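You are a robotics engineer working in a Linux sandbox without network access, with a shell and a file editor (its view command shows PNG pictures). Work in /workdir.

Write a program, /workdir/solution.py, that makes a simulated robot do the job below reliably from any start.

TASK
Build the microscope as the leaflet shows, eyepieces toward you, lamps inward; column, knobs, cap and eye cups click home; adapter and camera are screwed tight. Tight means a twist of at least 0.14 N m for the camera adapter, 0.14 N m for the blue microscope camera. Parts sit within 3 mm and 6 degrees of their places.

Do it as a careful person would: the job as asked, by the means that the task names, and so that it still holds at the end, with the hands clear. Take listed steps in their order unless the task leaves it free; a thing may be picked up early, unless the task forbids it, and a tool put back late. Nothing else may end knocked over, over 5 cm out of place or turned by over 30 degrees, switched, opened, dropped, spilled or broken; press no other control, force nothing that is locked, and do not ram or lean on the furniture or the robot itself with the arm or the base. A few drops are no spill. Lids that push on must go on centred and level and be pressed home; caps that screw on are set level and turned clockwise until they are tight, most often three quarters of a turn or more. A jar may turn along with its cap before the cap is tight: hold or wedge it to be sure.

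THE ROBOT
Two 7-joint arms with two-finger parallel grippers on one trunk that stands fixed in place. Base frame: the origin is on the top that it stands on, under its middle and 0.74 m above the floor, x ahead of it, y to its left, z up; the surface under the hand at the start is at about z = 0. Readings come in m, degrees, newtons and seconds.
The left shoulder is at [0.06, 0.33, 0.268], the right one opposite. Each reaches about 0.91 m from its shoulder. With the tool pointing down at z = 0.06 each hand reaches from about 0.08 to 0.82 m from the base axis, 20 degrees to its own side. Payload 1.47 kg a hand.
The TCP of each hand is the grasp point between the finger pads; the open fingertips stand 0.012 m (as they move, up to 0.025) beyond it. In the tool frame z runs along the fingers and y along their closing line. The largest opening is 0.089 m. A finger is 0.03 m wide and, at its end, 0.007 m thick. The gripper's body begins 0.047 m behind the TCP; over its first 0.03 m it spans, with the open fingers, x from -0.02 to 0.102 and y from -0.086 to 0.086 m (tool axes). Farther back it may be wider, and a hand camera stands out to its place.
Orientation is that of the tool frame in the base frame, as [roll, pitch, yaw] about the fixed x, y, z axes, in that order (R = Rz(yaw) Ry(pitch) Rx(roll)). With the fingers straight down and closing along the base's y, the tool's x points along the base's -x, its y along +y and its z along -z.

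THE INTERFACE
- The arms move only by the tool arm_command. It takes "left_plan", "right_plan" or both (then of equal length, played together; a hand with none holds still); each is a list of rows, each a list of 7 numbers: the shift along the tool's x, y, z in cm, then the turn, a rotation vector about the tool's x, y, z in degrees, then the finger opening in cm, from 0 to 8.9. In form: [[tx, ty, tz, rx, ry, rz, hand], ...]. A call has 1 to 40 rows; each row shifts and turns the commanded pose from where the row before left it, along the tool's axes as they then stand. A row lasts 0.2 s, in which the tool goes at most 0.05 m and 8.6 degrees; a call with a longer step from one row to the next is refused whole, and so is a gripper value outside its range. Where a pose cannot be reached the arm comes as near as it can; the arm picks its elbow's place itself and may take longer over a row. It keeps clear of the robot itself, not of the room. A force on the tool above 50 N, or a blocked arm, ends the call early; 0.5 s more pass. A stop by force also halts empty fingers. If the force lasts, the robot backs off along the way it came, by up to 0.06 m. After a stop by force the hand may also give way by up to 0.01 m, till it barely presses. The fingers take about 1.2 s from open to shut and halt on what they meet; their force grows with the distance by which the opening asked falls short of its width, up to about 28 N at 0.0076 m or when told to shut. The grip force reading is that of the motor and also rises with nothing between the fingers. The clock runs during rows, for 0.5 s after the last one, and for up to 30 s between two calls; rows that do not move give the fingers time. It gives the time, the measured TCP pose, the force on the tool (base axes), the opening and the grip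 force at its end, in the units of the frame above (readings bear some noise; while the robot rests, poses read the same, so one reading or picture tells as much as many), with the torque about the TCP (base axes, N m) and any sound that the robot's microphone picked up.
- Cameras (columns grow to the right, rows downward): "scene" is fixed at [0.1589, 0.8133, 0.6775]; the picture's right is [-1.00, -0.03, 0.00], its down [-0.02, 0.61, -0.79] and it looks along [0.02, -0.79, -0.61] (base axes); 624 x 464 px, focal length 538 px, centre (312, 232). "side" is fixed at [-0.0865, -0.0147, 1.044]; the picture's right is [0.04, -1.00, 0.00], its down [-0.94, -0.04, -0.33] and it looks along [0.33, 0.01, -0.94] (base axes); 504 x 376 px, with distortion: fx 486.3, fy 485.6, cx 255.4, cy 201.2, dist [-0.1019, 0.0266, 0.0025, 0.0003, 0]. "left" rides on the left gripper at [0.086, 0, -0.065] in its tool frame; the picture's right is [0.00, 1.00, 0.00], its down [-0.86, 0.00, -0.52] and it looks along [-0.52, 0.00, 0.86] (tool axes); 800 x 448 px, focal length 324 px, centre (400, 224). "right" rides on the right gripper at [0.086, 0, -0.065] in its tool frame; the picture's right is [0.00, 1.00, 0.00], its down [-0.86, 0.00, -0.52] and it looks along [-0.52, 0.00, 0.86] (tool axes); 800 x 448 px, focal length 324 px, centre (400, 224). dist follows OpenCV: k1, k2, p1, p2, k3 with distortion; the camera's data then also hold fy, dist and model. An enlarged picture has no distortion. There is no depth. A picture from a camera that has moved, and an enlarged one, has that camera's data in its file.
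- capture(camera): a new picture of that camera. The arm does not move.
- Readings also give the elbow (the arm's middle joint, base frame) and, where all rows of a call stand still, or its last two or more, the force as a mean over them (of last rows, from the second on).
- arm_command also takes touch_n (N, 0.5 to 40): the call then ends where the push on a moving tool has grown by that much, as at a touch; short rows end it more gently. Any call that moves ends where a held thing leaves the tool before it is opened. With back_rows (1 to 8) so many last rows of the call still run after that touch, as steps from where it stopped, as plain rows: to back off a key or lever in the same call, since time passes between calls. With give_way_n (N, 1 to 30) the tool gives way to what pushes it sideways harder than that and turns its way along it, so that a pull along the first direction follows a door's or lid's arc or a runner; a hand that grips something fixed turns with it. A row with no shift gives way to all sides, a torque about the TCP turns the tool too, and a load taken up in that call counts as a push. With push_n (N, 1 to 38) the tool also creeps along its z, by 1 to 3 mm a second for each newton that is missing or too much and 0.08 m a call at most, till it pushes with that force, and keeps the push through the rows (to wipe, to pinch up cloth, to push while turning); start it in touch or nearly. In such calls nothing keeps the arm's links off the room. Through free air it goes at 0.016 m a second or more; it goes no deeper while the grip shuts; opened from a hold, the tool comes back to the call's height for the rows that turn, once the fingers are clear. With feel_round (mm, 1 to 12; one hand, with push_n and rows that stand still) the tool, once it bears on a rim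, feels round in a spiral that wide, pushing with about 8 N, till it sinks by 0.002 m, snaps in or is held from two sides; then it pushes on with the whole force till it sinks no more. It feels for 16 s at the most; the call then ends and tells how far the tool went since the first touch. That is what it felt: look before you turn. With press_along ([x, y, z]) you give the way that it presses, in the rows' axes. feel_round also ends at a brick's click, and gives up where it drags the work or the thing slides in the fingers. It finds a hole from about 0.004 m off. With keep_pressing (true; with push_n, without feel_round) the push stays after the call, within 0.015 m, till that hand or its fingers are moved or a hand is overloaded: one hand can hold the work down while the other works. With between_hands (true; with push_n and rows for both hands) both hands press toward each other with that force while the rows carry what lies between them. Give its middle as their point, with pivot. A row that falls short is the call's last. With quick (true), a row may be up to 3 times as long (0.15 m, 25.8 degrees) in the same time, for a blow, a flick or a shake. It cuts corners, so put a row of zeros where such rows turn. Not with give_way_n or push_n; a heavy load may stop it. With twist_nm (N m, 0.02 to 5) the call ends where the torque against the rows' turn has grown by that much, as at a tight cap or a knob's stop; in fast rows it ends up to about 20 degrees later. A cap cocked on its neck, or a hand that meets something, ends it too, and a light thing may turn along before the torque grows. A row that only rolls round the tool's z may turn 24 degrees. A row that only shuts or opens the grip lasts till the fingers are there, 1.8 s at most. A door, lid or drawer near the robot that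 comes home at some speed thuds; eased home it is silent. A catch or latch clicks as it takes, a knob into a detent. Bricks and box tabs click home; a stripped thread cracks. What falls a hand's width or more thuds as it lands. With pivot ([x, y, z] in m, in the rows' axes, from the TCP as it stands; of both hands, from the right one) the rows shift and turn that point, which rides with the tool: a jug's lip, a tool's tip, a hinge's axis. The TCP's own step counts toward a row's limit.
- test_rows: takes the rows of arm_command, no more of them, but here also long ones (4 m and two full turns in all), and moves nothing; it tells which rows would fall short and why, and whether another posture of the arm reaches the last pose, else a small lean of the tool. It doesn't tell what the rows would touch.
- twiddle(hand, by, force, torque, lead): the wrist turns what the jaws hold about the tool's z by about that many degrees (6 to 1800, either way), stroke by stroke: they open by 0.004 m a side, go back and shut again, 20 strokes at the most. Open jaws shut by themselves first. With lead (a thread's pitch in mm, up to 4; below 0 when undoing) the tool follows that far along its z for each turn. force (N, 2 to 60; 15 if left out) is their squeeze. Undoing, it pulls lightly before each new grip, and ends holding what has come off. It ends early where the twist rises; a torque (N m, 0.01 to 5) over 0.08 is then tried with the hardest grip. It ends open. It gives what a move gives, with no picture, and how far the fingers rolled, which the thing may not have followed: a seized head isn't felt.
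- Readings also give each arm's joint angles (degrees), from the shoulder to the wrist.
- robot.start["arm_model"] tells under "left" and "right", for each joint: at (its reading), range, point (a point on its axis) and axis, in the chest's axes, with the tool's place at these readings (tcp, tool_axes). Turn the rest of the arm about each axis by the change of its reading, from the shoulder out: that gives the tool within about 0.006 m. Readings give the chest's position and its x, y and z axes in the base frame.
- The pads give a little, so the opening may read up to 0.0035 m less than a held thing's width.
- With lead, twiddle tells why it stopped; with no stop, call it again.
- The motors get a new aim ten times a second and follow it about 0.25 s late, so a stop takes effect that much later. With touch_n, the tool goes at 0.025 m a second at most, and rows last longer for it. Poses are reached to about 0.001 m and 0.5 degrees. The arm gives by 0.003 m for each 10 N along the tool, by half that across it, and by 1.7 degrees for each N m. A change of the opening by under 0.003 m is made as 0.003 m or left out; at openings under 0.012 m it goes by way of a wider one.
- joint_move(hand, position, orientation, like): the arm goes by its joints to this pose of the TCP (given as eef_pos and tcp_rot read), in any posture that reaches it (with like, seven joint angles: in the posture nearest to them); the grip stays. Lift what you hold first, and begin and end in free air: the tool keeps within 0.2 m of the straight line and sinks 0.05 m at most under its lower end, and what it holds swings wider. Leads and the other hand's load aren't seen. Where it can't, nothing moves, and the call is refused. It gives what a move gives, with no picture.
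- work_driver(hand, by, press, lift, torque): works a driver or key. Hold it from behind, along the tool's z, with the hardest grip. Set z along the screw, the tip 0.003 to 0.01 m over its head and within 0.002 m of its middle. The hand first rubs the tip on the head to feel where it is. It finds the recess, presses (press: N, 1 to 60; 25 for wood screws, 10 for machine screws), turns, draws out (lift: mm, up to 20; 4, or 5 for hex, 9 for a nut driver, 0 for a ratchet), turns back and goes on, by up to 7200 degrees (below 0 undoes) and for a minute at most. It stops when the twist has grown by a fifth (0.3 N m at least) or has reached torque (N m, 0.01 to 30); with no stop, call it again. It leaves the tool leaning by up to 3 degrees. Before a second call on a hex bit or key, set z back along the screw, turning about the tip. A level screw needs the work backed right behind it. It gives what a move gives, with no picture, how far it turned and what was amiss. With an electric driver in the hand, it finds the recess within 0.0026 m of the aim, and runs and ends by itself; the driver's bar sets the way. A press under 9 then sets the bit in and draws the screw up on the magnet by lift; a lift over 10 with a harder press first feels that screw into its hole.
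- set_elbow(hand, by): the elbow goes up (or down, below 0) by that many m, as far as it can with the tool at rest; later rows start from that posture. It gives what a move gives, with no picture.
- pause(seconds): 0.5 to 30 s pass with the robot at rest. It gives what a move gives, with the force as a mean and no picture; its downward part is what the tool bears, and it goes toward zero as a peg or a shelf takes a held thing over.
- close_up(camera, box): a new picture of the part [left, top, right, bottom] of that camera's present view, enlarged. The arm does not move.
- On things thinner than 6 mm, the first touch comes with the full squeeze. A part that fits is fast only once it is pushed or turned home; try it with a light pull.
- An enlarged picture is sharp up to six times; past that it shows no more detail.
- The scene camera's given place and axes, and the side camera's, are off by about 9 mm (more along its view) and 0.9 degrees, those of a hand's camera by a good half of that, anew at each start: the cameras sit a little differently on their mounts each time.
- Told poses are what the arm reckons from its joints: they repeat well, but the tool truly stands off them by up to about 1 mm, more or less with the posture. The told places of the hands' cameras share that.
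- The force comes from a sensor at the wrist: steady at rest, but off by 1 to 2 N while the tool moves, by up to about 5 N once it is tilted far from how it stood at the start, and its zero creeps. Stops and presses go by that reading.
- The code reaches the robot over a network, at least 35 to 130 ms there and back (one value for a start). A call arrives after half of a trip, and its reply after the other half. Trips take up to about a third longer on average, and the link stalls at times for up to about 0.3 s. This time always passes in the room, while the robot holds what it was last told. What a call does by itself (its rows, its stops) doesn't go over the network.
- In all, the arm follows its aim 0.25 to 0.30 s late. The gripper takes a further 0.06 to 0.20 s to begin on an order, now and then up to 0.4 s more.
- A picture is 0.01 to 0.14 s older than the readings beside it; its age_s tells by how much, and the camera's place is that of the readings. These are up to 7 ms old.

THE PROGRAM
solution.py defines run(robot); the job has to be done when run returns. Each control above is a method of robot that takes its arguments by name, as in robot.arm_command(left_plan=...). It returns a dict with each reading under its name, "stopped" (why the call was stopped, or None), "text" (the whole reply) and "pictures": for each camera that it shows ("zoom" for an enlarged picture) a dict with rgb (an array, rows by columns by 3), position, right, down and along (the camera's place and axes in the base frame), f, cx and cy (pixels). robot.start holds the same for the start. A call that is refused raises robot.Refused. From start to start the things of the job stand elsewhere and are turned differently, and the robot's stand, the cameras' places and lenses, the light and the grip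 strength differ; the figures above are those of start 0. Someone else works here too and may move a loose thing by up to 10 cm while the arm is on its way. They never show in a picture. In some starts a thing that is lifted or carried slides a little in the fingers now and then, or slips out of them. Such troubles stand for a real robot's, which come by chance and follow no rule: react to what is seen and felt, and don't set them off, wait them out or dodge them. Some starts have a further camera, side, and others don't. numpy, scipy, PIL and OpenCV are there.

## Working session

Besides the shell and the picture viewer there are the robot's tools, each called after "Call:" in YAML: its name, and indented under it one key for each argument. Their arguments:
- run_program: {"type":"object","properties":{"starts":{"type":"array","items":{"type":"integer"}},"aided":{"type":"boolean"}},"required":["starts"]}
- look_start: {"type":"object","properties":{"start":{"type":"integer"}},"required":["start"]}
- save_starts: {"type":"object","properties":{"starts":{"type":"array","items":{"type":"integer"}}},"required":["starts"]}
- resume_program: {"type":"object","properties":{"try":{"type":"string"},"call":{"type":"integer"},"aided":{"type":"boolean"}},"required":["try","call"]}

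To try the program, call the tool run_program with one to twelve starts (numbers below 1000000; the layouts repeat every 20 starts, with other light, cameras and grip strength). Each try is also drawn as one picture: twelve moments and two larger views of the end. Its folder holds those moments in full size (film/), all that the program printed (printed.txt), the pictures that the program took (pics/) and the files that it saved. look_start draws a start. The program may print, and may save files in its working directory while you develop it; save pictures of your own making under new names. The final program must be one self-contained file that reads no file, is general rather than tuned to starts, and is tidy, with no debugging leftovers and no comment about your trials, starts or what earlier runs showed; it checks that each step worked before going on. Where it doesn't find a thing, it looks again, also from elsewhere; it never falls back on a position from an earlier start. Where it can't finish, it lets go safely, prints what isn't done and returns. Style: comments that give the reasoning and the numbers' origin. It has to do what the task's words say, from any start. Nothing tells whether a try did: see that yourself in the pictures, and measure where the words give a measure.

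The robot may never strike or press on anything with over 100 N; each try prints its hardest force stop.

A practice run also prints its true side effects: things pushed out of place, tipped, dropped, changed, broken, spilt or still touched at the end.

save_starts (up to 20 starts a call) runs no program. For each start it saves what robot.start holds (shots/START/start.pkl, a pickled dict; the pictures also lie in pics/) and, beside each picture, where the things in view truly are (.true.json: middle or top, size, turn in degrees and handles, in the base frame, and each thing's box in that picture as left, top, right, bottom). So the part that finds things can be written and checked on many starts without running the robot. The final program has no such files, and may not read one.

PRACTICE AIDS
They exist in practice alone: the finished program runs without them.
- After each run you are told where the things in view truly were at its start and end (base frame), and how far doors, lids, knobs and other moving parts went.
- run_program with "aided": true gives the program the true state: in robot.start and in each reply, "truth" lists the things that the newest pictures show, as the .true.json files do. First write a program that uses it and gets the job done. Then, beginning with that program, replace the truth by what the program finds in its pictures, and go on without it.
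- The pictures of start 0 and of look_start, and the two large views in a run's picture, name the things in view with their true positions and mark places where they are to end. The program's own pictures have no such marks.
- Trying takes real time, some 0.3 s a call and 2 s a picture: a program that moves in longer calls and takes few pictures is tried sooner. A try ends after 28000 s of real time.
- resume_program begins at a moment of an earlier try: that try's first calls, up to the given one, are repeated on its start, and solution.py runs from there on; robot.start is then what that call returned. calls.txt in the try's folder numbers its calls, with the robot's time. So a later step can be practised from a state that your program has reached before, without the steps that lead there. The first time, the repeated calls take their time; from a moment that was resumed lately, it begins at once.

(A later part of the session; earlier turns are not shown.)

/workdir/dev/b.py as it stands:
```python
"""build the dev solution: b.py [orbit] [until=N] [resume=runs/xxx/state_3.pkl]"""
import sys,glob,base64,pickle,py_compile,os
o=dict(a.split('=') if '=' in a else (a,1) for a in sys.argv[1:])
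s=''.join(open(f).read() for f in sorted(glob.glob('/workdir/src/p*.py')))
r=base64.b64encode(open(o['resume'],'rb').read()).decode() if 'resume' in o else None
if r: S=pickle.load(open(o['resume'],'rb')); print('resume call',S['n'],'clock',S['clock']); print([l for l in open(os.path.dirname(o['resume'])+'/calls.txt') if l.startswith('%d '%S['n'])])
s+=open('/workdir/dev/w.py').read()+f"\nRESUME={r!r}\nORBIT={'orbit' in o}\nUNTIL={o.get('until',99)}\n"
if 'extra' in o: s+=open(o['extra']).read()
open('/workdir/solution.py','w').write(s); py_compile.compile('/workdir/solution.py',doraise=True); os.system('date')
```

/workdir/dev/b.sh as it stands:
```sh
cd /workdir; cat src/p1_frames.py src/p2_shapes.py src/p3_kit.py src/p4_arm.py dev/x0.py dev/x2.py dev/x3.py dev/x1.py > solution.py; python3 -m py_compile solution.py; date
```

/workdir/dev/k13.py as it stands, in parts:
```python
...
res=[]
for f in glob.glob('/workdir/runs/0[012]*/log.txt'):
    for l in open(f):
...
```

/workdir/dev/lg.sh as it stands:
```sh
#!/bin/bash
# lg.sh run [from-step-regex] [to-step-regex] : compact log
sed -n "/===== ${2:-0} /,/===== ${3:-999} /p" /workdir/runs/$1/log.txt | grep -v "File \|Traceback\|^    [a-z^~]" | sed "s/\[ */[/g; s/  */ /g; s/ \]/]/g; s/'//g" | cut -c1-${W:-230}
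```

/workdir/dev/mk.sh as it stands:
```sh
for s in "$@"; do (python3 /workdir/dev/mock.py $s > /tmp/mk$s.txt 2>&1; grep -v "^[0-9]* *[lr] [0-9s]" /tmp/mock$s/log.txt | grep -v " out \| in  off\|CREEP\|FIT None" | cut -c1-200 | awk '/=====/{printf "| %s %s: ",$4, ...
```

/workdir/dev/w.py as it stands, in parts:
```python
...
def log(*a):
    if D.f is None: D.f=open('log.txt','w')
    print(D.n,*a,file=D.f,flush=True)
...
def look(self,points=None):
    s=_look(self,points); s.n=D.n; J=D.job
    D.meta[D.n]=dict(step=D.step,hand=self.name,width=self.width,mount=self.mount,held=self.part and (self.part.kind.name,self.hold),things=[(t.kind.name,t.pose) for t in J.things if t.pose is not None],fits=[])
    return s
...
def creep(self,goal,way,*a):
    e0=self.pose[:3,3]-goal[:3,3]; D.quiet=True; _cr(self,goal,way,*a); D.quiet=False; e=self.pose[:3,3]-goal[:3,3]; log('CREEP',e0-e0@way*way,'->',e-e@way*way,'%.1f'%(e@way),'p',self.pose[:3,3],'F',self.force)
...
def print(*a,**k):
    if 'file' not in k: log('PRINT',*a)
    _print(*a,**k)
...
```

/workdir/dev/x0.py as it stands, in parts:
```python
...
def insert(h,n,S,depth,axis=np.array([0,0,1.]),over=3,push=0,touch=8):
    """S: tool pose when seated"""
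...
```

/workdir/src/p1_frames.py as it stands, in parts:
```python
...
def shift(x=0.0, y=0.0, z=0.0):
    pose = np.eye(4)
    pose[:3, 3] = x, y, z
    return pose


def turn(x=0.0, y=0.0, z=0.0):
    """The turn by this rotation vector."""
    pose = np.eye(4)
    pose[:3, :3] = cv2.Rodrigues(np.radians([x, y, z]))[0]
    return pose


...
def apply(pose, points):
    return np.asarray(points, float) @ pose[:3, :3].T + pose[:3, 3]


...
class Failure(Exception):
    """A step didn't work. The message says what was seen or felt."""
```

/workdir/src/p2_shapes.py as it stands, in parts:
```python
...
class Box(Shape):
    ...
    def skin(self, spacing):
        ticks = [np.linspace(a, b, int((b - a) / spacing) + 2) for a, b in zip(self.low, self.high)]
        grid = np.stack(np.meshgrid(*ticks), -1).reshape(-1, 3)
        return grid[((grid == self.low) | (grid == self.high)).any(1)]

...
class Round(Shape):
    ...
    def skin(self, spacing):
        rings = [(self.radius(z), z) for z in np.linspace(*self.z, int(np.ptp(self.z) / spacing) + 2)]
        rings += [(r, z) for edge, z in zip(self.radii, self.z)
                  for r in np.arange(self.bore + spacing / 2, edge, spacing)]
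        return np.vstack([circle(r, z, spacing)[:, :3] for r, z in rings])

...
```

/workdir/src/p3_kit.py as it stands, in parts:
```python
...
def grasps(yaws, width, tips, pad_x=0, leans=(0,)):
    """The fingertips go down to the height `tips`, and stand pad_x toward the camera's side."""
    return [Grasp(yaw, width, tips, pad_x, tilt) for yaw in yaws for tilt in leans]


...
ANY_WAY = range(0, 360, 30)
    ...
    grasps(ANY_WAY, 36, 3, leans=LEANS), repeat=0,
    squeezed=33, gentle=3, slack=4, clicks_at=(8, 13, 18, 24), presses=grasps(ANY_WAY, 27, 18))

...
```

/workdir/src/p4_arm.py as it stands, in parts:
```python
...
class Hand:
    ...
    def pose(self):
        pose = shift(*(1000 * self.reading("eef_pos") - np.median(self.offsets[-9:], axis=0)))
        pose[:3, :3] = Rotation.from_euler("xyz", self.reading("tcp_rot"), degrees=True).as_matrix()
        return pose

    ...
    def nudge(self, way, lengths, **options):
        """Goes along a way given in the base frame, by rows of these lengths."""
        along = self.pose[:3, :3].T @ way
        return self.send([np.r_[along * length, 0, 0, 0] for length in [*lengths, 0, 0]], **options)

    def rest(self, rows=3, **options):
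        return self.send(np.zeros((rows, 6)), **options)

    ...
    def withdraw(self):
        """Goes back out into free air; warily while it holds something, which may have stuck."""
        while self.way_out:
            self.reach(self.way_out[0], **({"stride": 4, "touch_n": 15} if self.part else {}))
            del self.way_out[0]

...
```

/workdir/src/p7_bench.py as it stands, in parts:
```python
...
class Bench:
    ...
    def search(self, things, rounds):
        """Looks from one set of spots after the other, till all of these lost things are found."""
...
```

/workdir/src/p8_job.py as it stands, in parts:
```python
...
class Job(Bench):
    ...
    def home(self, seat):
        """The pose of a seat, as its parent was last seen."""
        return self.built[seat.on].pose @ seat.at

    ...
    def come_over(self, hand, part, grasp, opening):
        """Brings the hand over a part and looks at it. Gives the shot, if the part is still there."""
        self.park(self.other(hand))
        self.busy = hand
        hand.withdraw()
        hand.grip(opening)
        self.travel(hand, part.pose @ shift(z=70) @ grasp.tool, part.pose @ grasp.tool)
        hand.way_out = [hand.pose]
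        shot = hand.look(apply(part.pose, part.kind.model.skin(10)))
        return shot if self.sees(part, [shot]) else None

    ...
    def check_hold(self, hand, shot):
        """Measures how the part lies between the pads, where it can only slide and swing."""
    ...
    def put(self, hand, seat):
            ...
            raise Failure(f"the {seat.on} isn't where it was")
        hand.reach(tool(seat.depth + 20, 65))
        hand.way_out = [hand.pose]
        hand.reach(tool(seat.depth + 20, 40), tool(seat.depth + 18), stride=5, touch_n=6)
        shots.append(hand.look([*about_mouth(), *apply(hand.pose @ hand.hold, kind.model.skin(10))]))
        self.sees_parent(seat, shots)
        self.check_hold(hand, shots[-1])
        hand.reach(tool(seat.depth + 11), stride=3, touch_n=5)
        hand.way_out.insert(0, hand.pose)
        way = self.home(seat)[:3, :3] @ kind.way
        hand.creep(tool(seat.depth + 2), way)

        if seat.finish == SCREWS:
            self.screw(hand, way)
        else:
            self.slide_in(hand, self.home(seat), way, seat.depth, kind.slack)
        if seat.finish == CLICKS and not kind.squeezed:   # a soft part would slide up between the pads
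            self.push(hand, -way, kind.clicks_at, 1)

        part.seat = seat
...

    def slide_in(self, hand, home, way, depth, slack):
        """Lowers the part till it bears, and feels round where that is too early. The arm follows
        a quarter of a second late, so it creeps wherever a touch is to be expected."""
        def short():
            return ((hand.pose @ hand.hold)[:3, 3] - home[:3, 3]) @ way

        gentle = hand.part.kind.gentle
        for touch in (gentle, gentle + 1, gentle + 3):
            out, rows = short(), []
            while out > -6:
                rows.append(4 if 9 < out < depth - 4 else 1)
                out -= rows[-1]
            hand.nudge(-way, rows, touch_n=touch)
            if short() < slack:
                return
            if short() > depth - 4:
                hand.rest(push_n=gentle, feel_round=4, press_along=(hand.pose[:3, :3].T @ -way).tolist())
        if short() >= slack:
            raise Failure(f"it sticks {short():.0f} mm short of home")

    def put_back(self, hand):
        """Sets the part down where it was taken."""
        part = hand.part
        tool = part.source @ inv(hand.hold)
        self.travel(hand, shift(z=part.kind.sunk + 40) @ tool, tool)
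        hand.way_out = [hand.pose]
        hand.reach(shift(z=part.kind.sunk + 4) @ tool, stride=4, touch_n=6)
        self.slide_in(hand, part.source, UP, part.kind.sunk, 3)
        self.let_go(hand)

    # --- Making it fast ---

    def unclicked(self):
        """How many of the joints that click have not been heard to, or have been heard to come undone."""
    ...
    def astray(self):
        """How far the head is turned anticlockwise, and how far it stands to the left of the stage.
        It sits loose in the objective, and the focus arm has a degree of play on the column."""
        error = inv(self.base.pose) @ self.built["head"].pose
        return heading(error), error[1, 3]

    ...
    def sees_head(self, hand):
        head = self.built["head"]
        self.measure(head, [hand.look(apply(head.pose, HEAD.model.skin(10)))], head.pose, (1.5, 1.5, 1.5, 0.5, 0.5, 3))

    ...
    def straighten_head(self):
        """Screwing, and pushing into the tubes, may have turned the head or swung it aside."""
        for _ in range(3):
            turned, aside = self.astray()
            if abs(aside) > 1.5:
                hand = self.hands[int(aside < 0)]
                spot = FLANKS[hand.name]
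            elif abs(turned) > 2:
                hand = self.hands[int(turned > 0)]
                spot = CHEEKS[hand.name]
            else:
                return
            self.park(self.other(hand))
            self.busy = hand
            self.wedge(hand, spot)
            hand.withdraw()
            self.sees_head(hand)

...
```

```bash
cd /workdir; W=210 bash dev/lg.sh 029_start0 17 | sed 's/ t[0-9]* p / /; s/ q \[[^]]*\]//' | grep -v "^[0-9]* [lr] 1 \|SEE eye" | sed -n '8,100p'
```

```text
523 r 4 [274.9 -287.1 82.9] y0 F [-0.4 -0.4 -0.8] M [0.06, -0.01, -0.01] w33.3 
524 r swing [128.5 113.2 459.7] y-27 F [-0.8 -0.4 0.9] M [0.04, -0.07, 0.01] w33.3 [LIKE [89. -13. 0. 97. -14. 84. 114.]]
525 r 7 [128.2 112.6 339.] y-27 F [-0.8 -0.4 0.9] M [0.04, -0.08, 0.02] w33.3 
527 r 3 [133. 114. 335.6] y-27 F [-0.9 -0.5 1.1] M [0.04, -0.09, 0.01] w33.3 
528 r 17 {touch_n: 6} [171.6 113.8 280.6] y-27 F [-0.9 -0.5 1.] M [0.04, -0.09, 0.01] w33.3 
529 HOLD 529 [0.73, 0.8, 0.57, 0.39, 0.47, 0.55, 0.62, 0.48, 0.48, 0.78, 0.86] moved [-0.4 0.9 0.3 0. 0. 0.]
530 r 5 {touch_n: 5} [176. 113.7 276.3] y-27 F [-0.9 -0.4 1.2] M [0.02, -0.08, 0.01] w35.3 
535 CREEP [0.1 -0.3 0.1] -> [0. 0.2 0.] 0.2 p [181.2 114.1 269.] F [-0.8 -0.4 1.1]
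535 in off [-0.1 0.2 9.3]
536 r 18 {touch_n: 3} [184.3 114.3 265.3] y-27 F [-1.5 -0.6 1.7] M [-0.02, -0.04, 0.0] w35.3 [TOUCH]
537 r 3 {push_n: 3, feel_round: 4} [185.5 111.8 259.5] y-27 F [-1.8 0. 1.2] M [0.03, -0.04, 0.02] w34.7 [the right tool went since the first touch: [0.0012, -0.0028, -0.0056]
538 r 8 {touch_n: 4} [186.9 112.8 258.7] y-27 F [-1.9 -0.2 1.7] M [0.07, -0.08, 0.02] w34.7 [TOUCH]
538 out off [-1.4 -0.7 -2.4]
540 r 5 [145.6 112.4 315.] y-27 F [-0.9 -0.4 1.3] M [0.03, -0.08, 0.01] w49.7 
541 FIT None [-2.4 0.3 -0.4 0.6 -0.7 -0.] head 0.7 -3.3
541 CHOSE left lean 0 w 27 yaw -143 turn 0 1.5s
542 r swing [430.4 -360.1 480.6] y-0 F [-0.2 -0.1 0.2] M [0.03, -0.04, 0.02] w49.7 
543 r 5 [430.8 -359.9 399.5] y-0 F [-0.4 -0.2 0.] M [0.04, -0.06, 0.02] w49.7 
545 l swing [212.8 368.8 349.6] y-50 F [0.5 -0.1 0.5] M [0.01, 0.07, 0.03] w26.9 
546 l swing [124.1 118. 319.6] y-144 F [0.5 -0.4 0.5] M [0.06, 0.11, 0.05] w26.9 
548 l 14 {touch_n: 6} [154.9 121.4 270.5] y-148 F [0. -0.6 0.5] M [0.08, 0.05, 0.06] w26.9 
549 l 17 {touch_n: 3} [162.2 121. 260.9] y-148 F [-0.7 -0.2 1.4] M [0.09, 0.04, 0.06] w26.9 [TOUCH]
550 l 14 {touch_n: 12} [163.2 121. 259.8] y-148 F [0.4 -0.6 0.4] M [0.08, 0.08, 0.04] w26.9 [heard: snap, snap, TOUCH]
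551 l 5 [123.4 118.9 319.2] y-143 F [0.4 -0.4 0.4] M [0.06, 0.08, 0.03] w26.9 
552 l swing [212.1 369.4 349.9] y-50 F [0.1 -0.7 0.3] M [0.1, 0.02, 0.01] w26.9 
553 l swing [300.3 620.5 349.9] y50 F [0.3 -0.7 0.3] M [0.11, 0.03, 0.01] w26.9 
555 r swing [280.3 -13.9 172.5] y-73 F [-1.8 -3.7 1.2] M [-0.04, -0.11, -0.38] w0.0 [LIKE [20. -3. 0. 157. 89. 77. 27.]]
556 SEE microscope head [556] True met [0.44, 0.77, 0.2, 0.32, 0.34, 0.45, 0.21, 0.33, 0.24, 0.17, 0.27] moved [3.7 3.4 1.3 -0.2 -0.2 -0.1] at [263.3 90.1 124.1 -0.3 -0.6 0.4]
557 r 11 {touch_n: 3} [271.9 27.3 164.5] y-73 F [-2.1 -3.9 1.2] M [-0.02, -0.12, -0.42] w0.0 
558 r 12 {touch_n: 5} [270. 35.6 162.4] y-73 F [-2.2 -6.3 1.7] M [0.0, -0.12, -0.39] w0.0 
559 r 4 [279.7 -12.9 172.6] y-73 F [-2.4 -3.7 1.1] M [-0.02, -0.12, -0.45] w0.0 
560 SEE microscope head [560] True met [0.56, 0.4, 0.35, 0.58, 0.63, 0.37, 0.65, 0.26, 0.21, 0.2, 0.19] moved [0.1 -0.3 -0.1 -0.1 -0. 0.3] at [263.4 89.8 124. -0.5 -0.7 0.6]
560 ===== 18 right eye cup real 193
560 CHOSE right lean 24 w 36 yaw 0 turn 0 5.4s
562 r swing [218.6 -271.9 106.3] y-0 F [-0.4 -0.6 -0.8] M [0.1, -0.01, -0.02] w50.0 
564 r 17 {touch_n: 6} [217.7 -272.6 35.3] y0 F [-0.4 -0.6 -0.8] M [0.11, -0.02, -0.01] w50.0 
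566 r 3 [218.9 -271.7 35.5] y0 F [-0.4 -0.7 -0.7] M [0.1, -0.01, -0.01] w50.0 
568 r 4 {touch_n: 25} [219.9 -271.7 43.2] y0 F [-0.3 -0.7 -0.8] M [0.11, 0.0, -0.02] w33.6 
569 r 4 [219.6 -271.6 83.3] y0 F [-0.6 -0.8 -0.9] M [0.12, -0.04, -0.03] w33.6 
570 r swing [132.1 59.3 341.9] y0 F [-0.5 -0.3 0.8] M [0.07, -0.04, 0.03] w33.6 
572 r 3 [132.1 58.6 336.3] y0 F [-0.5 -0.2 0.7] M [0.04, -0.04, 0.03] w33.6 
573 r 16 {touch_n: 6} [172.8 58.8 283.9] y0 F [-0.6 0. 0.8] M [0.02, -0.06, 0.01] w33.6 
574 HOLD 574 [0.72, 0.73, 0.53, 0.39, 0.54, 0.53, 0.47, 0.39, 0.5, 0.71, 0.77, 0.67, 0.53] moved [-0.3 0. -0.3 0. -0.1 -0.]
575 r 5 {touch_n: 5} [176.6 58.2 276.9] y0 F [-0.6 -0.3 0.9] M [0.06, -0.06, 0.03] w36.0 
580 CREEP [-0.1 -0.1 -0.] -> [-0.1 0.1 -0.1] -0.3 p [182.2 58.5 269.2] F [-0.5 -0.4 0.6]
580 in off [-0.2 0. 8.7]
581 r 17 {touch_n: 3} [187. 58.8 263.2] y0 F [-1.3 -0.4 1.4] M [0.06, -0.04, 0.03] w36.0 [TOUCH]
581 out off [0. 0.3 1.1]
583 r 5 [145.7 58.5 319.8] y0 F [-0.7 -0.4 0.7] M [0.08, -0.08, 0.03] w50.4 
584 FIT None [-1.5 0.2 0.8 -0.4 0.3 -0.] head 0.9 -0.2
584 CHOSE left lean 0 w 27 yaw -65 turn 0 1.5s
585 r swing [430.8 -360.3 480.7] y-0 F [-0.6 -0.3 0.1] M [0.06, -0.08, 0.02] w50.4 
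586 r 5 [429.7 -359. 399.8] y-0 F [-0.5 -0.4 0.2] M [0.08, -0.08, 0.03] w50.4 
588 l swing [216. 338.7 349.5] y-5 F [0.3 -0.3 0.6] M [0.03, 0.05, 0.03] w26.9 
589 l swing [132. 57.8 322.4] y-65 F [-0.1 -0.3 1.] M [0.05, 0.09, 0.04] w26.9 
591 l 14 {touch_n: 6} [165.2 58.7 274.] y-64 F [-0.3 -0.4 0.7] M [0.07, 0.03, 0.03] w26.9 
592 l 17 {touch_n: 3} [171.1 58.2 266.9] y-64 F [-0.7 -0.5 1.3] M [0.08, 0.05, 0.06] w26.9 [TOUCH]
593 l 14 {touch_n: 12} [171.5 57.2 266.6] y-64 F [-1.2 -0.3 1.8] M [0.11, 0.05, 0.07] w26.9 [TOUCH]
594 l 17 {touch_n: 17} [173.7 55.1 265.9] y-65 F [-1.7 -0.4 2.5] M [0.12, 0.04, 0.09] w26.9 [heard: snap, TOUCH]
595 l 5 [132.1 57.8 322.3] y-65 F [0.2 -0.4 0.4] M [0.08, 0.07, 0.04] w26.9 
596 l swing [216.6 339. 349.5] y-5 F [0. -0.4 0.5] M [0.07, 0.01, 0.0] w26.9 
597 l swing [300.1 620.8 349.7] y50 F [0. -0.3 0.5] M [0.07, -0.02, 0.0] w26.9 
597 PRINT done [snap, snap, snap, snap, pop, snap, snap, snap] []
```

View /workdir/runs/029_start0/film.png

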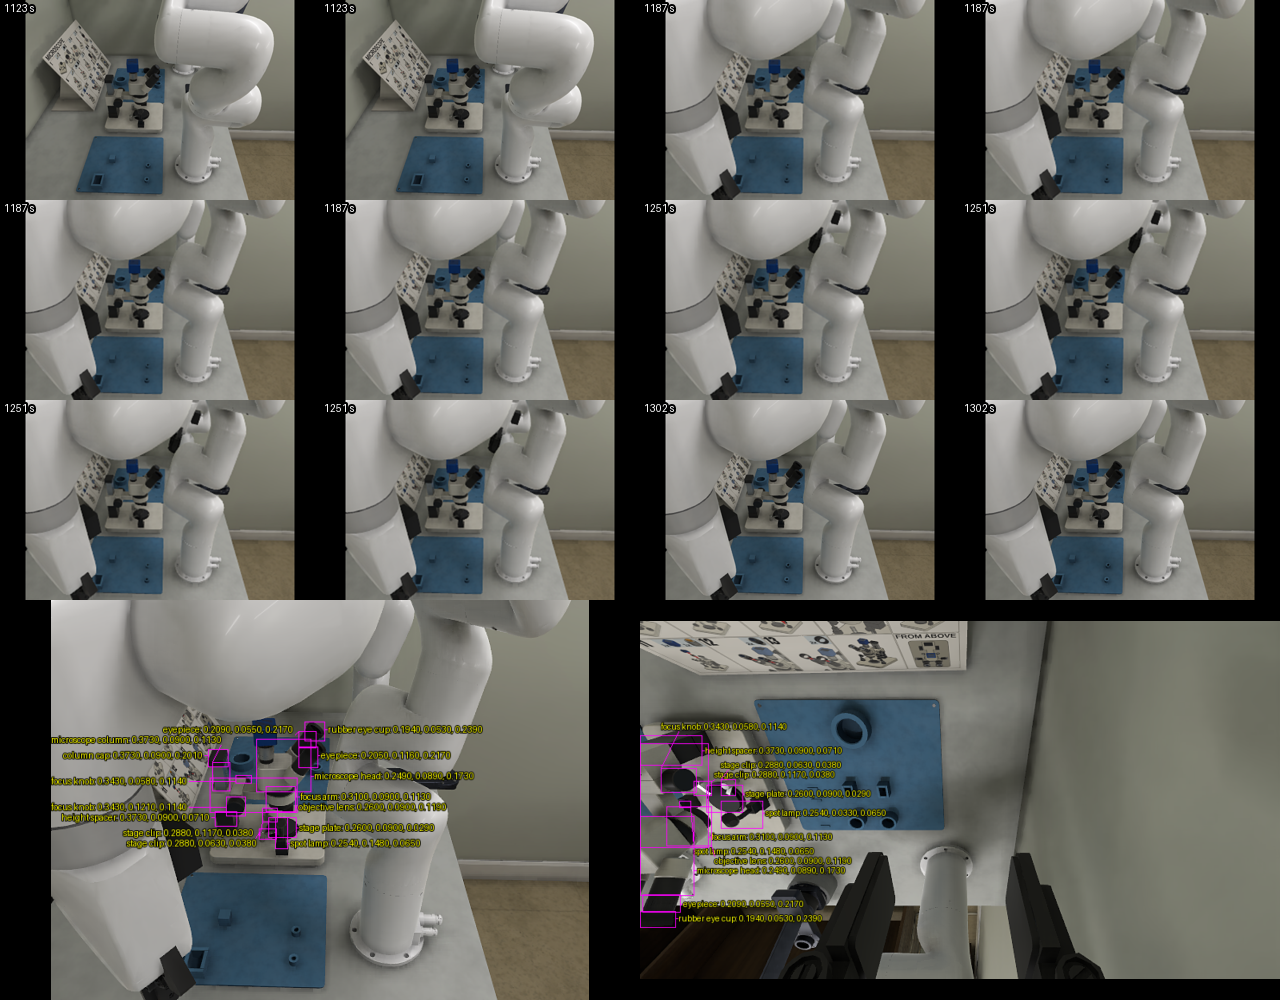

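```bash
cd /workdir && python3 - <<'EOF'
p='src/p3_kit.py'; s=open(p).read()
s=s.replace("slack=4, clicks_at=(8, 13, 18, 24), presses=grasps(ANY_WAY, 27, 18))","slack=3, clicks_at=(13, 20), presses=grasps(ANY_WAY, 27, 18))")
open(p,'w').write(s)
p='src/p8_job.py'; s=open(p).read()
s=s.replace('''        hand.way_out.insert(0, hand.pose)
        way =''','''        hand.way_out.insert(0, hand.pose)
        if kind.squeezed:   # rubber settles between the pads, so it's measured once more
            self.check_hold(hand, hand.look(apply(hand.pose @ hand.hold, kind.model.skin(10))))
        way =''')
a=s.index('    def slide_in(self'); b=s.index('    def put_back(self')
s=s[:a]+'''    def slide_in(self, hand, home, way, depth, slack):
        """Lowers the part till it bears. Where that is on the mouth's rim, it's tried a little to
        each side, and then the robot feels round, which rocks the stand more. The arm follows a
        quarter of a second late, so it creeps wherever a touch is to be expected."""
        def short():
            return ((hand.pose @ hand.hold)[:3, 3] - home[:3, 3]) @ way

        def lower(touch):
            out, rows = short(), []
            while out > -6:
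                rows.append(4 if 9 < out < depth - 4 else 1)
                out -= rows[-1]
            hand.nudge(-way, rows, touch_n=touch)

        gentle, start = hand.part.kind.gentle, hand.pose
        lower(gentle)
        for angle in (0, 180, 60, 240, 120, 300):
            if short() < max(slack, depth - 4):
                break
            aside = start @ turn(z=angle) @ shift(1.3)
            aside = (aside - start)[:3, 3]
            hand.nudge(way, [1.5] * 2)
            hand.creep(shift(*(aside - aside @ way * way - way)) @ start, way, 2)
            lower(gentle)
        for touch in (gentle + 1, gentle + 3):
            if short() > max(slack, depth - 4):
                hand.rest(push_n=gentle, feel_round=4, press_along=(hand.pose[:3, :3].T @ -way).tolist())
            if short() > slack:
                lower(touch)
        if short() > slack:
            raise Failure(f"it sticks {short():.0f} mm short of home")

'''+s[b:]
s=s.replace('''            aside = start @ turn(z=angle) @ shift(1.3)
            aside = (aside - start)[:3, 3]
            hand.nudge(way, [1.5] * 2)
            hand.creep(shift(*(aside - aside @ way * way - way)) @ start, way, 2)
''','''            aside = turn(*(way * angle))[:3, :3] @ np.cross(way, home[:3, 1])
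            hand.nudge(way, [2] * 2)
            hand.creep(shift(*(1.3 * aside - 0.5 * way)) @ start, way, 2)
''')
s=s.replace('''        for _ in range(3):
            turned, aside = self.astray()
            if abs(aside) > 1.5:''','''        for _ in range(4):
            self.sees_head(self.busy)
            turned, aside = self.astray()
            if abs(aside) > 1.5:''')
s=s.replace('''            hand.withdraw()
            self.sees_head(hand)

''','''            hand.withdraw()

''')
open(p,'w').write(s)
EOF
grep -n "sees_head" src/p8_job.py; python3 dev/b.py && bash dev/mk.sh 0 | cut -c1-300
```

```text
389:        self.sees_head(hand)
393:    def sees_head(self, hand):
478:            self.sees_head(self.busy)
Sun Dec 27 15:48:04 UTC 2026
done ['snap', 'snap', 'snap', 'snap', 'snap', 'snap'] []
1055.0999999999988 422
| stage plate: left L22 y-150 5.2s | right clip: left L24 y30 7.7s | left clip: left L24 y-0 4.5s | column real: left L0 y0 0.2s | spacer real: left L29 y-90 0.3s | focus arm: left L0 y180 0.2s | left knob: left L0 y-90 0.3s | right knob: left L0 y90 0.2s | column cap: left L0 y97 0.2s | left lamp: 
422 PRINT 1055.0999999999988 422
```

Call:
run_program:
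  starts: [1,3,4,7]

```text
start 1: the program ran to its end; ended at 1146 s after 663 calls; force stops 0; side effects: none; picture: runs/030_start1/film.png
truly, at the start (base frame, m): stage plate middle [0.211, 0.248, 0.009], turned -90.0 degrees; stage clip middle [0.203, 0.335, 0.019], turned -90.0 degrees; stage clip middle [0.203, 0.39, 0.019], turned -90.0 degrees; spot lamp middle [0.272, -0.158, 0.045], turned -90.0 degrees; spot lamp middle [0.272, -0.224, 0.045], turned -90.0 degrees; height spacer middle [0.283, 0.237, 0.025], turned -74.0 degrees; focus arm middle [0.34, 0.314, 0.026], turned -90.0 degrees; objective lens middle [0.381, -0.051, 0.03], turned -90.0 degrees; microscope head middle [0.379, -0.178, 0.056], turned -90.0 degrees; eyepiece middle [0.198, -0.148, 0.03], turned -90.0 degrees; eyepiece middle [0.198, -0.214, 0.03], turned -90.0 degrees; microscope column middle [0.37, 0.402, 0.093], turned -90.0 degrees; focus knob middle [0.19, -0.075, 0.021], turned 0.0 degrees; focus knob middle [0.256, -0.065, 0.021], turned 0.0 degrees; column cap middle [0.364, 0.221, 0.011], turned -92.0 degrees; rubber eye cup middle [0.217, -0.287, 0.013], turned -93.0 degrees
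truly, at the end (base frame, m): stage plate middle [0.261, 0.09, 0.029], turned -89.0 degrees; stage clip middle [0.289, 0.117, 0.038], turned -54.0 degrees; stage clip middle [0.289, 0.063, 0.038], turned -125.0 degrees; spot lamp middle [0.254, 0.148, 0.065], turned -90.0 degrees; spot lamp middle [0.254, 0.033, 0.065], turned 90.0 degrees; height spacer middle [0.373, 0.09, 0.071], turned -90.0 degrees; focus arm middle [0.31, 0.09, 0.114], turned -90.0 degrees; objective lens middle [0.364, -0.022, 0.037], turned -108.0 degrees; microscope head middle [0.379, -0.178, 0.056], turned -90.0 degrees; eyepiece middle [0.198, -0.148, 0.03], turned -90.0 degrees; eyepiece middle [0.198, -0.214, 0.03], turned -90.0 degrees; microscope column middle [0.373, 0.09, 0.113], turned -90.0 degrees; focus knob middle [0.343, 0.059, 0.114], turned 180.0 degrees; focus knob middle [0.343, 0.121, 0.114], turned 180.0 degrees; column cap middle [0.373, 0.09, 0.201], turned -90.0 degrees; rubber eye cup middle [0.217, -0.287, 0.013], turned -93.0 degrees
The left clip: it is turned by 13 degrees.
The focus arm: it sits 3.6 mm and 2 degrees off.
The objective: it slipped out of the fingers.
The objective: not to be seen: objective lens.
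The objective: not to be seen: objective lens.
The objective: not to be seen: objective lens.
The objective: not to be seen: objective lens.
The objective: not to be seen: objective lens.
The objective: not to be seen: objective lens.
FAILED objective Failure("the objective couldn't be fitted in 7 tries")

start 3: the program ran to its end; ended at 1724 s after 894 calls; force stops 0; side effects: ms cup1 is still touched; picture: runs/030_start3/film.png
truly, at the start (base frame, m): stage plate middle [0.203, 0.263, 0.009], turned -75.0 degrees; stage clip middle [0.203, 0.335, 0.019], turned -90.0 degrees; stage clip middle [0.203, 0.39, 0.019], turned -90.0 degrees; spot lamp middle [0.272, -0.158, 0.045], turned -90.0 degrees; spot lamp middle [0.272, -0.224, 0.045], turned -90.0 degrees; height spacer middle [0.307, 0.234, 0.025], turned -103.0 degrees; focus arm middle [0.34, 0.314, 0.026], turned -90.0 degrees; objective lens middle [0.39, -0.073, 0.03], turned -91.0 degrees; microscope head middle [0.379, -0.178, 0.056], turned -90.0 degrees; eyepiece middle [0.198, -0.148, 0.03], turned -90.0 degrees; eyepiece middle [0.198, -0.214, 0.03], turned -90.0 degrees; microscope column middle [0.37, 0.402, 0.093], turned -90.0 degrees; focus knob middle [0.19, -0.075, 0.021], turned 0.0 degrees; focus knob middle [0.256, -0.065, 0.021], turned 0.0 degrees; column cap middle [0.374, 0.231, 0.011], turned -101.0 degrees; rubber eye cup middle [0.198, -0.292, 0.013], turned -90.0 degrees
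truly, at the end (base frame, m): stage plate middle [0.26, 0.09, 0.029], turned -135.0 degrees; stage clip middle [0.289, 0.117, 0.038], turned -55.0 degrees; stage clip middle [0.289, 0.063, 0.038], turned -125.0 degrees; spot lamp middle [0.254, 0.148, 0.065], turned -90.0 degrees; spot lamp middle [0.254, 0.033, 0.065], turned 90.0 degrees; height spacer middle [0.374, 0.09, 0.071], turned -90.0 degrees; focus arm middle [0.31, 0.09, 0.113], turned -90.0 degrees; objective lens middle [0.26, 0.09, 0.119], turned -91.0 degrees; microscope head middle [0.248, 0.089, 0.173], turned -89.0 degrees; eyepiece middle [0.206, 0.12, 0.217], turned -88.0 degrees; eyepiece middle [0.207, 0.058, 0.217], turned -89.0 degrees; microscope column middle [0.373, 0.09, 0.113], turned -90.0 degrees; focus knob middle [0.343, 0.058, 0.114], turned 180.0 degrees; focus knob middle [0.343, 0.121, 0.114], turned 180.0 degrees; column cap middle [0.373, 0.09, 0.201], turned -90.0 degrees; rubber eye cup middle [0.198, -0.292, 0.013], turned -90.0 degrees
The left eye cup: it slipped out of the fingers.
The left eye cup: not to be seen: eye cup.
The left eye cup: not to be seen: eye cup.
The left eye cup: not to be seen: eye cup.
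The left eye cup: not to be seen: eye cup.
The left eye cup: not to be seen: eye cup.
The left eye cup: not to be seen: eye cup.
FAILED left eye cup Failure("the left eye cup couldn't be fitted in 7 tries")

start 4: the program ran to its end; ended at 1458 s after 699 calls; force stops 0; side effects: none; picture: runs/030_start4/film.png
truly, at the start (base frame, m): stage plate middle [0.198, 0.255, 0.009], turned -84.0 degrees; stage clip middle [0.203, 0.335, 0.019], turned -90.0 degrees; stage clip middle [0.203, 0.39, 0.019], turned -90.0 degrees; spot lamp middle [0.272, -0.158, 0.045], turned -90.0 degrees; spot lamp middle [0.272, -0.224, 0.045], turned -90.0 degrees; height spacer middle [0.288, 0.24, 0.025], turned -88.0 degrees; focus arm middle [0.34, 0.314, 0.026], turned -90.0 degrees; objective lens middle [0.386, -0.082, 0.03], turned -89.0 degrees; microscope head middle [0.379, -0.178, 0.056], turned -90.0 degrees; eyepiece middle [0.198, -0.148, 0.03], turned -90.0 degrees; eyepiece middle [0.198, -0.214, 0.03], turned -90.0 degrees; microscope column middle [0.37, 0.402, 0.093], turned -90.0 degrees; focus knob middle [0.19, -0.075, 0.021], turned 0.0 degrees; focus knob middle [0.256, -0.065, 0.021], turned 0.0 degrees; column cap middle [0.353, 0.225, 0.011], turned -69.0 degrees; rubber eye cup middle [0.198, -0.292, 0.013], turned -90.0 degrees
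truly, at the end (base frame, m): stage plate middle [0.26, 0.09, 0.029], turned -110.0 degrees; stage clip middle [0.289, 0.117, 0.038], turned -55.0 degrees; stage clip middle [0.288, 0.063, 0.038], turned -125.0 degrees; spot lamp middle [0.254, 0.148, 0.065], turned -90.0 degrees; spot lamp middle [0.254, 0.032, 0.065], turned 90.0 degrees; height spacer middle [0.372, 0.09, 0.071], turned -90.0 degrees; focus arm middle [0.308, 0.089, 0.112], turned -90.0 degrees; objective lens middle [0.257, 0.09, 0.115], turned -98.0 degrees; microscope head middle [0.244, 0.09, 0.169], turned -94.0 degrees; eyepiece middle [0.203, 0.124, 0.212], turned -94.0 degrees; eyepiece middle [0.198, -0.214, 0.03], turned -90.0 degrees; microscope column middle [0.371, 0.089, 0.113], turned -90.0 degrees; focus knob middle [0.341, 0.058, 0.113], turned -179.0 degrees; focus knob middle [0.341, 0.121, 0.113], turned 179.0 degrees; column cap middle [0.368, 0.088, 0.201], turned -90.0 degrees; rubber eye cup middle [0.198, -0.292, 0.013], turned -90.0 degrees
The stage plate: it isn't where it was seen.
The focus arm: it sticks 94 mm short of home.
The focus arm: it sticks 88 mm short of home.
The head: it sits 6.1 mm and 1 degrees off.
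The left eyepiece: it isn't to be seen in its place.
The left eyepiece: there's no room to take it or to set it in.
The left eyepiece: there's no room to take it or to set it in.
The left eyepiece: there's no room to take it or to set it in.
The left eyepiece: there's no room to take it or to set it in.
The left eyepiece: there's no room to take it or to set it in.
The left eyepiece: there's no room to take it or to set it in.
FAILED left eyepiece Failure("the left eyepiece couldn't be fitted in 7 tries")

start 7: the program ran to its end; ended at 1796 s after 867 calls; force stops 1, the hardest at 50 N; side effects: none; picture: runs/030_start7/film.png
truly, at the start (base frame, m): stage plate middle [0.212, 0.252, 0.009], turned -92.0 degrees; stage clip middle [0.203, 0.335, 0.019], turned -90.0 degrees; stage clip middle [0.203, 0.39, 0.019], turned -90.0 degrees; spot lamp middle [0.272, -0.158, 0.045], turned -90.0 degrees; spot lamp middle [0.272, -0.224, 0.045], turned -90.0 degrees; height spacer middle [0.29, 0.225, 0.025], turned -99.0 degrees; focus arm middle [0.34, 0.314, 0.026], turned -90.0 degrees; objective lens middle [0.39, -0.058, 0.03], turned -90.0 degrees; microscope head middle [0.379, -0.178, 0.056], turned -90.0 degrees; eyepiece middle [0.198, -0.148, 0.03], turned -90.0 degrees; eyepiece middle [0.198, -0.214, 0.03], turned -90.0 degrees; microscope column middle [0.37, 0.402, 0.093], turned -90.0 degrees; focus knob middle [0.19, -0.075, 0.021], turned 0.0 degrees; focus knob middle [0.256, -0.065, 0.021], turned 0.0 degrees; column cap middle [0.402, 0.233, 0.011], turned -92.0 degrees; rubber eye cup middle [0.2, -0.281, 0.013], turned -98.0 degrees
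truly, at the end (base frame, m): stage plate middle [0.26, 0.09, 0.029], turned -92.0 degrees; stage clip middle [0.289, 0.117, 0.038], turned -54.0 degrees; stage clip middle [0.288, 0.063, 0.038], turned -126.0 degrees; spot lamp middle [0.254, 0.148, 0.065], turned -90.0 degrees; spot lamp middle [0.254, 0.032, 0.065], turned 90.0 degrees; height spacer middle [0.372, 0.09, 0.072], turned -90.0 degrees; focus arm middle [0.308, 0.091, 0.112], turned -90.0 degrees; objective lens middle [0.257, 0.091, 0.115], turned -88.0 degrees; microscope head middle [0.243, 0.091, 0.169], turned -88.0 degrees; eyepiece middle [0.198, 0.121, 0.211], turned -88.0 degrees; eyepiece middle [0.2, 0.059, 0.212], turned -88.0 degrees; microscope column middle [0.37, 0.091, 0.114], turned -90.0 degrees; focus knob middle [0.34, 0.059, 0.113], turned 179.0 degrees; focus knob middle [0.341, 0.122, 0.113], turned -179.0 degrees; column cap middle [0.367, 0.091, 0.202], turned -90.0 degrees; rubber eye cup middle [0.184, 0.058, 0.233], turned -101.0 degrees
The focus arm: it sits 2.6 mm and 1 degrees off.
The right eye cup: the left hand fell 26 mm short.
The right eye cup: the left hand fell 16 mm short.
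done ['snap', 'snap', 'snap', 'snap', 'pop', 'snap', 'pop', 'snap', 'pop', 'snap', 'pop', 'snap', 'pop', 'snap', 'snap', 'pop', 'snap', 'snap', 'pop'] []
```

```bash
cd /workdir && cat > dev/ev.py <<'EOF'
"""ev.py run... : the notable events of runs"""
import sys,re,glob
import numpy as np
for run in sys.argv[1:]:
  for d in sorted(glob.glob(f'/workdir/runs/{run}*')):
    print('##',d[14:]); out=[]; step=''; last=None; n_in=None
    for l in open(d+'/log.txt'):
        l=re.sub(r'\[ +','[',re.sub(' +',' ',l.strip())).replace("'",'').replace(' ]',']'); n=l.split(' ')[0]; e=None
        if '=====' in l: step=l.split(' ')[2]; continue
        if ' PRINT ' in l: e=l.split(' PRINT ')[1]
        elif ' in off ' in l: n_in=int(n),l.split('off ')[1]
        elif ' out off ' in l and int(n)-n_in[0]>1: e=f'search {int(n)-n_in[0]} calls {n_in[1]}->{l.split("off ")[1]}'
        elif ' HOLD ' in l:
            v=np.array(re.findall(r'moved \[(.*)\]',l)[0].split(),float); m=eval(re.findall(r'HOLD \d+ (\[.*?\])',l)[0])
            if np.abs(v).max()>1.2 or max(m)<.7: e=f'hold {m[0]}/{max(m)} {v}'
        elif 'REFUSED' in l: e='refused'
        elif re.search(r'heard: [^\]]*(pop|thud|crack)|stopped|OOR|leant',l) and 'torque grew' not in l or 'pop' in l: e=l.split(' ')[1]+' '+re.findall(r'\[([^\[]*)\]?$',l)[0][:90]
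        if e and e!=last: out.append(f'{step}@{n}: {e}')
        last=e or last
    print('\n'.join(out))
EOF
python3 dev/ev.py 030
```

```text
## 030_start1
2@116: search 5 calls [-0.4 0.4 11.5]->[-1.5 -0.1 -0.]
2@121: The left clip: it is turned by 13 degrees.
4@192: search 2 calls [-0.3 -0.3 154.2]->[-0. 0.4 -0.4]
5@217: search 2 calls [0.2 0.4 112.]->[0.9 0.7 -0.]
5@222: The focus arm: it sits 3.6 mm and 2 degrees off.
5@246: search 2 calls [0.1 0.1 111.9]->[1.1 -0.3 -0.4]
6@265: hold 0.62/0.95 [-0.   0.   1.9 -0.  -2.9 -0. ]
11@411: r stopped in row 4 (right hand): the held thing left the tool; the commanded pose is now the
11@411: The objective: it slipped out of the fingers.
11@453: The objective: not to be seen: objective lens.
log(=====,i,seat.name,real@663: FAILED objective Failure("the objective couldnt be fitted in 7 tries")
## 030_start3
3@143: search 5 calls [-0.4 1.8 28.]->[-0.9 0.6 2.1]
4@169: search 2 calls [0. 0. 154.8]->[0. 0.1 -0.6]
5@194: search 2 calls [0.8 -0.5 111.8]->[0.9 0.1 -1.1]
6@215: hold 0.74/0.96 [ 0.6  0.1  1.6 -0.  -3.4 -0.1]
7@239: hold 0.62/0.95 [-1.8 -0.   1.4  0.  -1.8  0. ]
9@351: r 0.0006, -0.0015, -0.0161], stopped in row 3 (right hand): it sank and bears again, or is h
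9@351: search 26 calls [0.7 0.3 20.2]->[-0.6 0.1 -0.1]
11@402: r heard: pop, TOUCH]
12@419: hold 0.68/0.68 [-0.1  0.  -0.1  0.  -0.1  0. ]
17@617: r stopped in row 4 (right hand): the held thing left the tool; the commanded pose is now the
17@617: The left eye cup: it slipped out of the fingers.
17@664: The left eye cup: not to be seen: eye cup.
log(=====,i,seat.name,real@894: FAILED left eye cup Failure("the left eye cup couldnt be fitted in 7 tries")
## 030_start4
0@49: The stage plate: it isnt where it was seen.
4@177: search 3 calls [0.4 -0.1 154.1]->[-0.1 0.8 0.1]
5@227: search 27 calls [-0.1 -0.1 111.7]->[-0.1 1.4 94.]
5@227: The focus arm: it sticks 94 mm short of home.
5@234: hold 0.45/0.91 [ 0.9  0.   0.1  0.  -2.5 -0.1]
5@247: search 7 calls [-0. 0.1 112.5]->[-0.1 1.1 88.1]
5@247: The focus arm: it sticks 88 mm short of home.
5@277: search 2 calls [-0.7 0.6 111.2]->[1.1 0.8 -0.8]
6@295: hold 0.57/0.96 [-1.6  0.   1.3 -0.  -2.3 -0. ]
7@330: search 5 calls [11.3 0.1 -0.1]->[0.2 0.2 0.5]
9@409: search 5 calls [0.4 1. 19.7]->[-0.6 0.1 -0.6]
11@459: r heard: pop, TOUCH]
12@488: search 6 calls [0. -0.4 24.3]->[-2.8 -0. -2.7]
12@493: The head: it sits 6.1 mm and 1 degrees off.
12@531: l heard: pop]
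15@694: l heard: pop, TOUCH]
15@699: The left eyepiece: it isnt to be seen in its place.
15@699: The left eyepiece: theres no room to take it or to set it in.
log(=====,i,seat.name,real@699: FAILED left eyepiece Failure("the left eyepiece couldnt be fitted in 7 tries")
## 030_start7
4@162: search 2 calls [-0.6 -0.2 154.5]->[-0.1 0.3 -0.4]
5@187: search 2 calls [-0.2 -0.2 111.4]->[1.9 -0.2 -0.4]
5@192: The focus arm: it sits 2.6 mm and 1 degrees off.
5@216: search 2 calls [0.2 -0.1 112.9]->[1.4 -0.9 -0.1]
6@236: hold 0.69/0.97 [-1.8  0.1  1.9 -0.  -2.4 -0. ]
7@260: hold 0.64/0.96 [-1.1 -0.   1.3  0.  -2.3 -0. ]
13@435: l heard: pop]
14@583: l heard: snap, stops so far: 1, the hardest at 50 N, stopped in row 19 (left hand): the forc
14@590: l heard: pop, stops so far: 1, the hardest at 50 N]
15@657: r heard: pop, stops so far: 1, the hardest at 50 N]
17@732: r stops so far: 1, the hardest at 50 N, stopped in row 1 (right hand): the held thing left t
18@807: l heard: pop, snap, stops so far: 1, the hardest at 50 N, TOUCH]
18@809: l stops so far: 1, the hardest at 50 N, stopped in row 3 (left hand): the held thing left th
18@809: The right eye cup: the left hand fell 26 mm short.
18@818: The right eye cup: the left hand fell 16 mm short.
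18@842: r heard: pop, stops so far: 1, the hardest at 50 N]
18@867: done [snap, snap, snap, snap, pop, snap, pop, snap, pop, snap, pop, snap, pop, snap, snap, pop, snap, snap, pop] []
```

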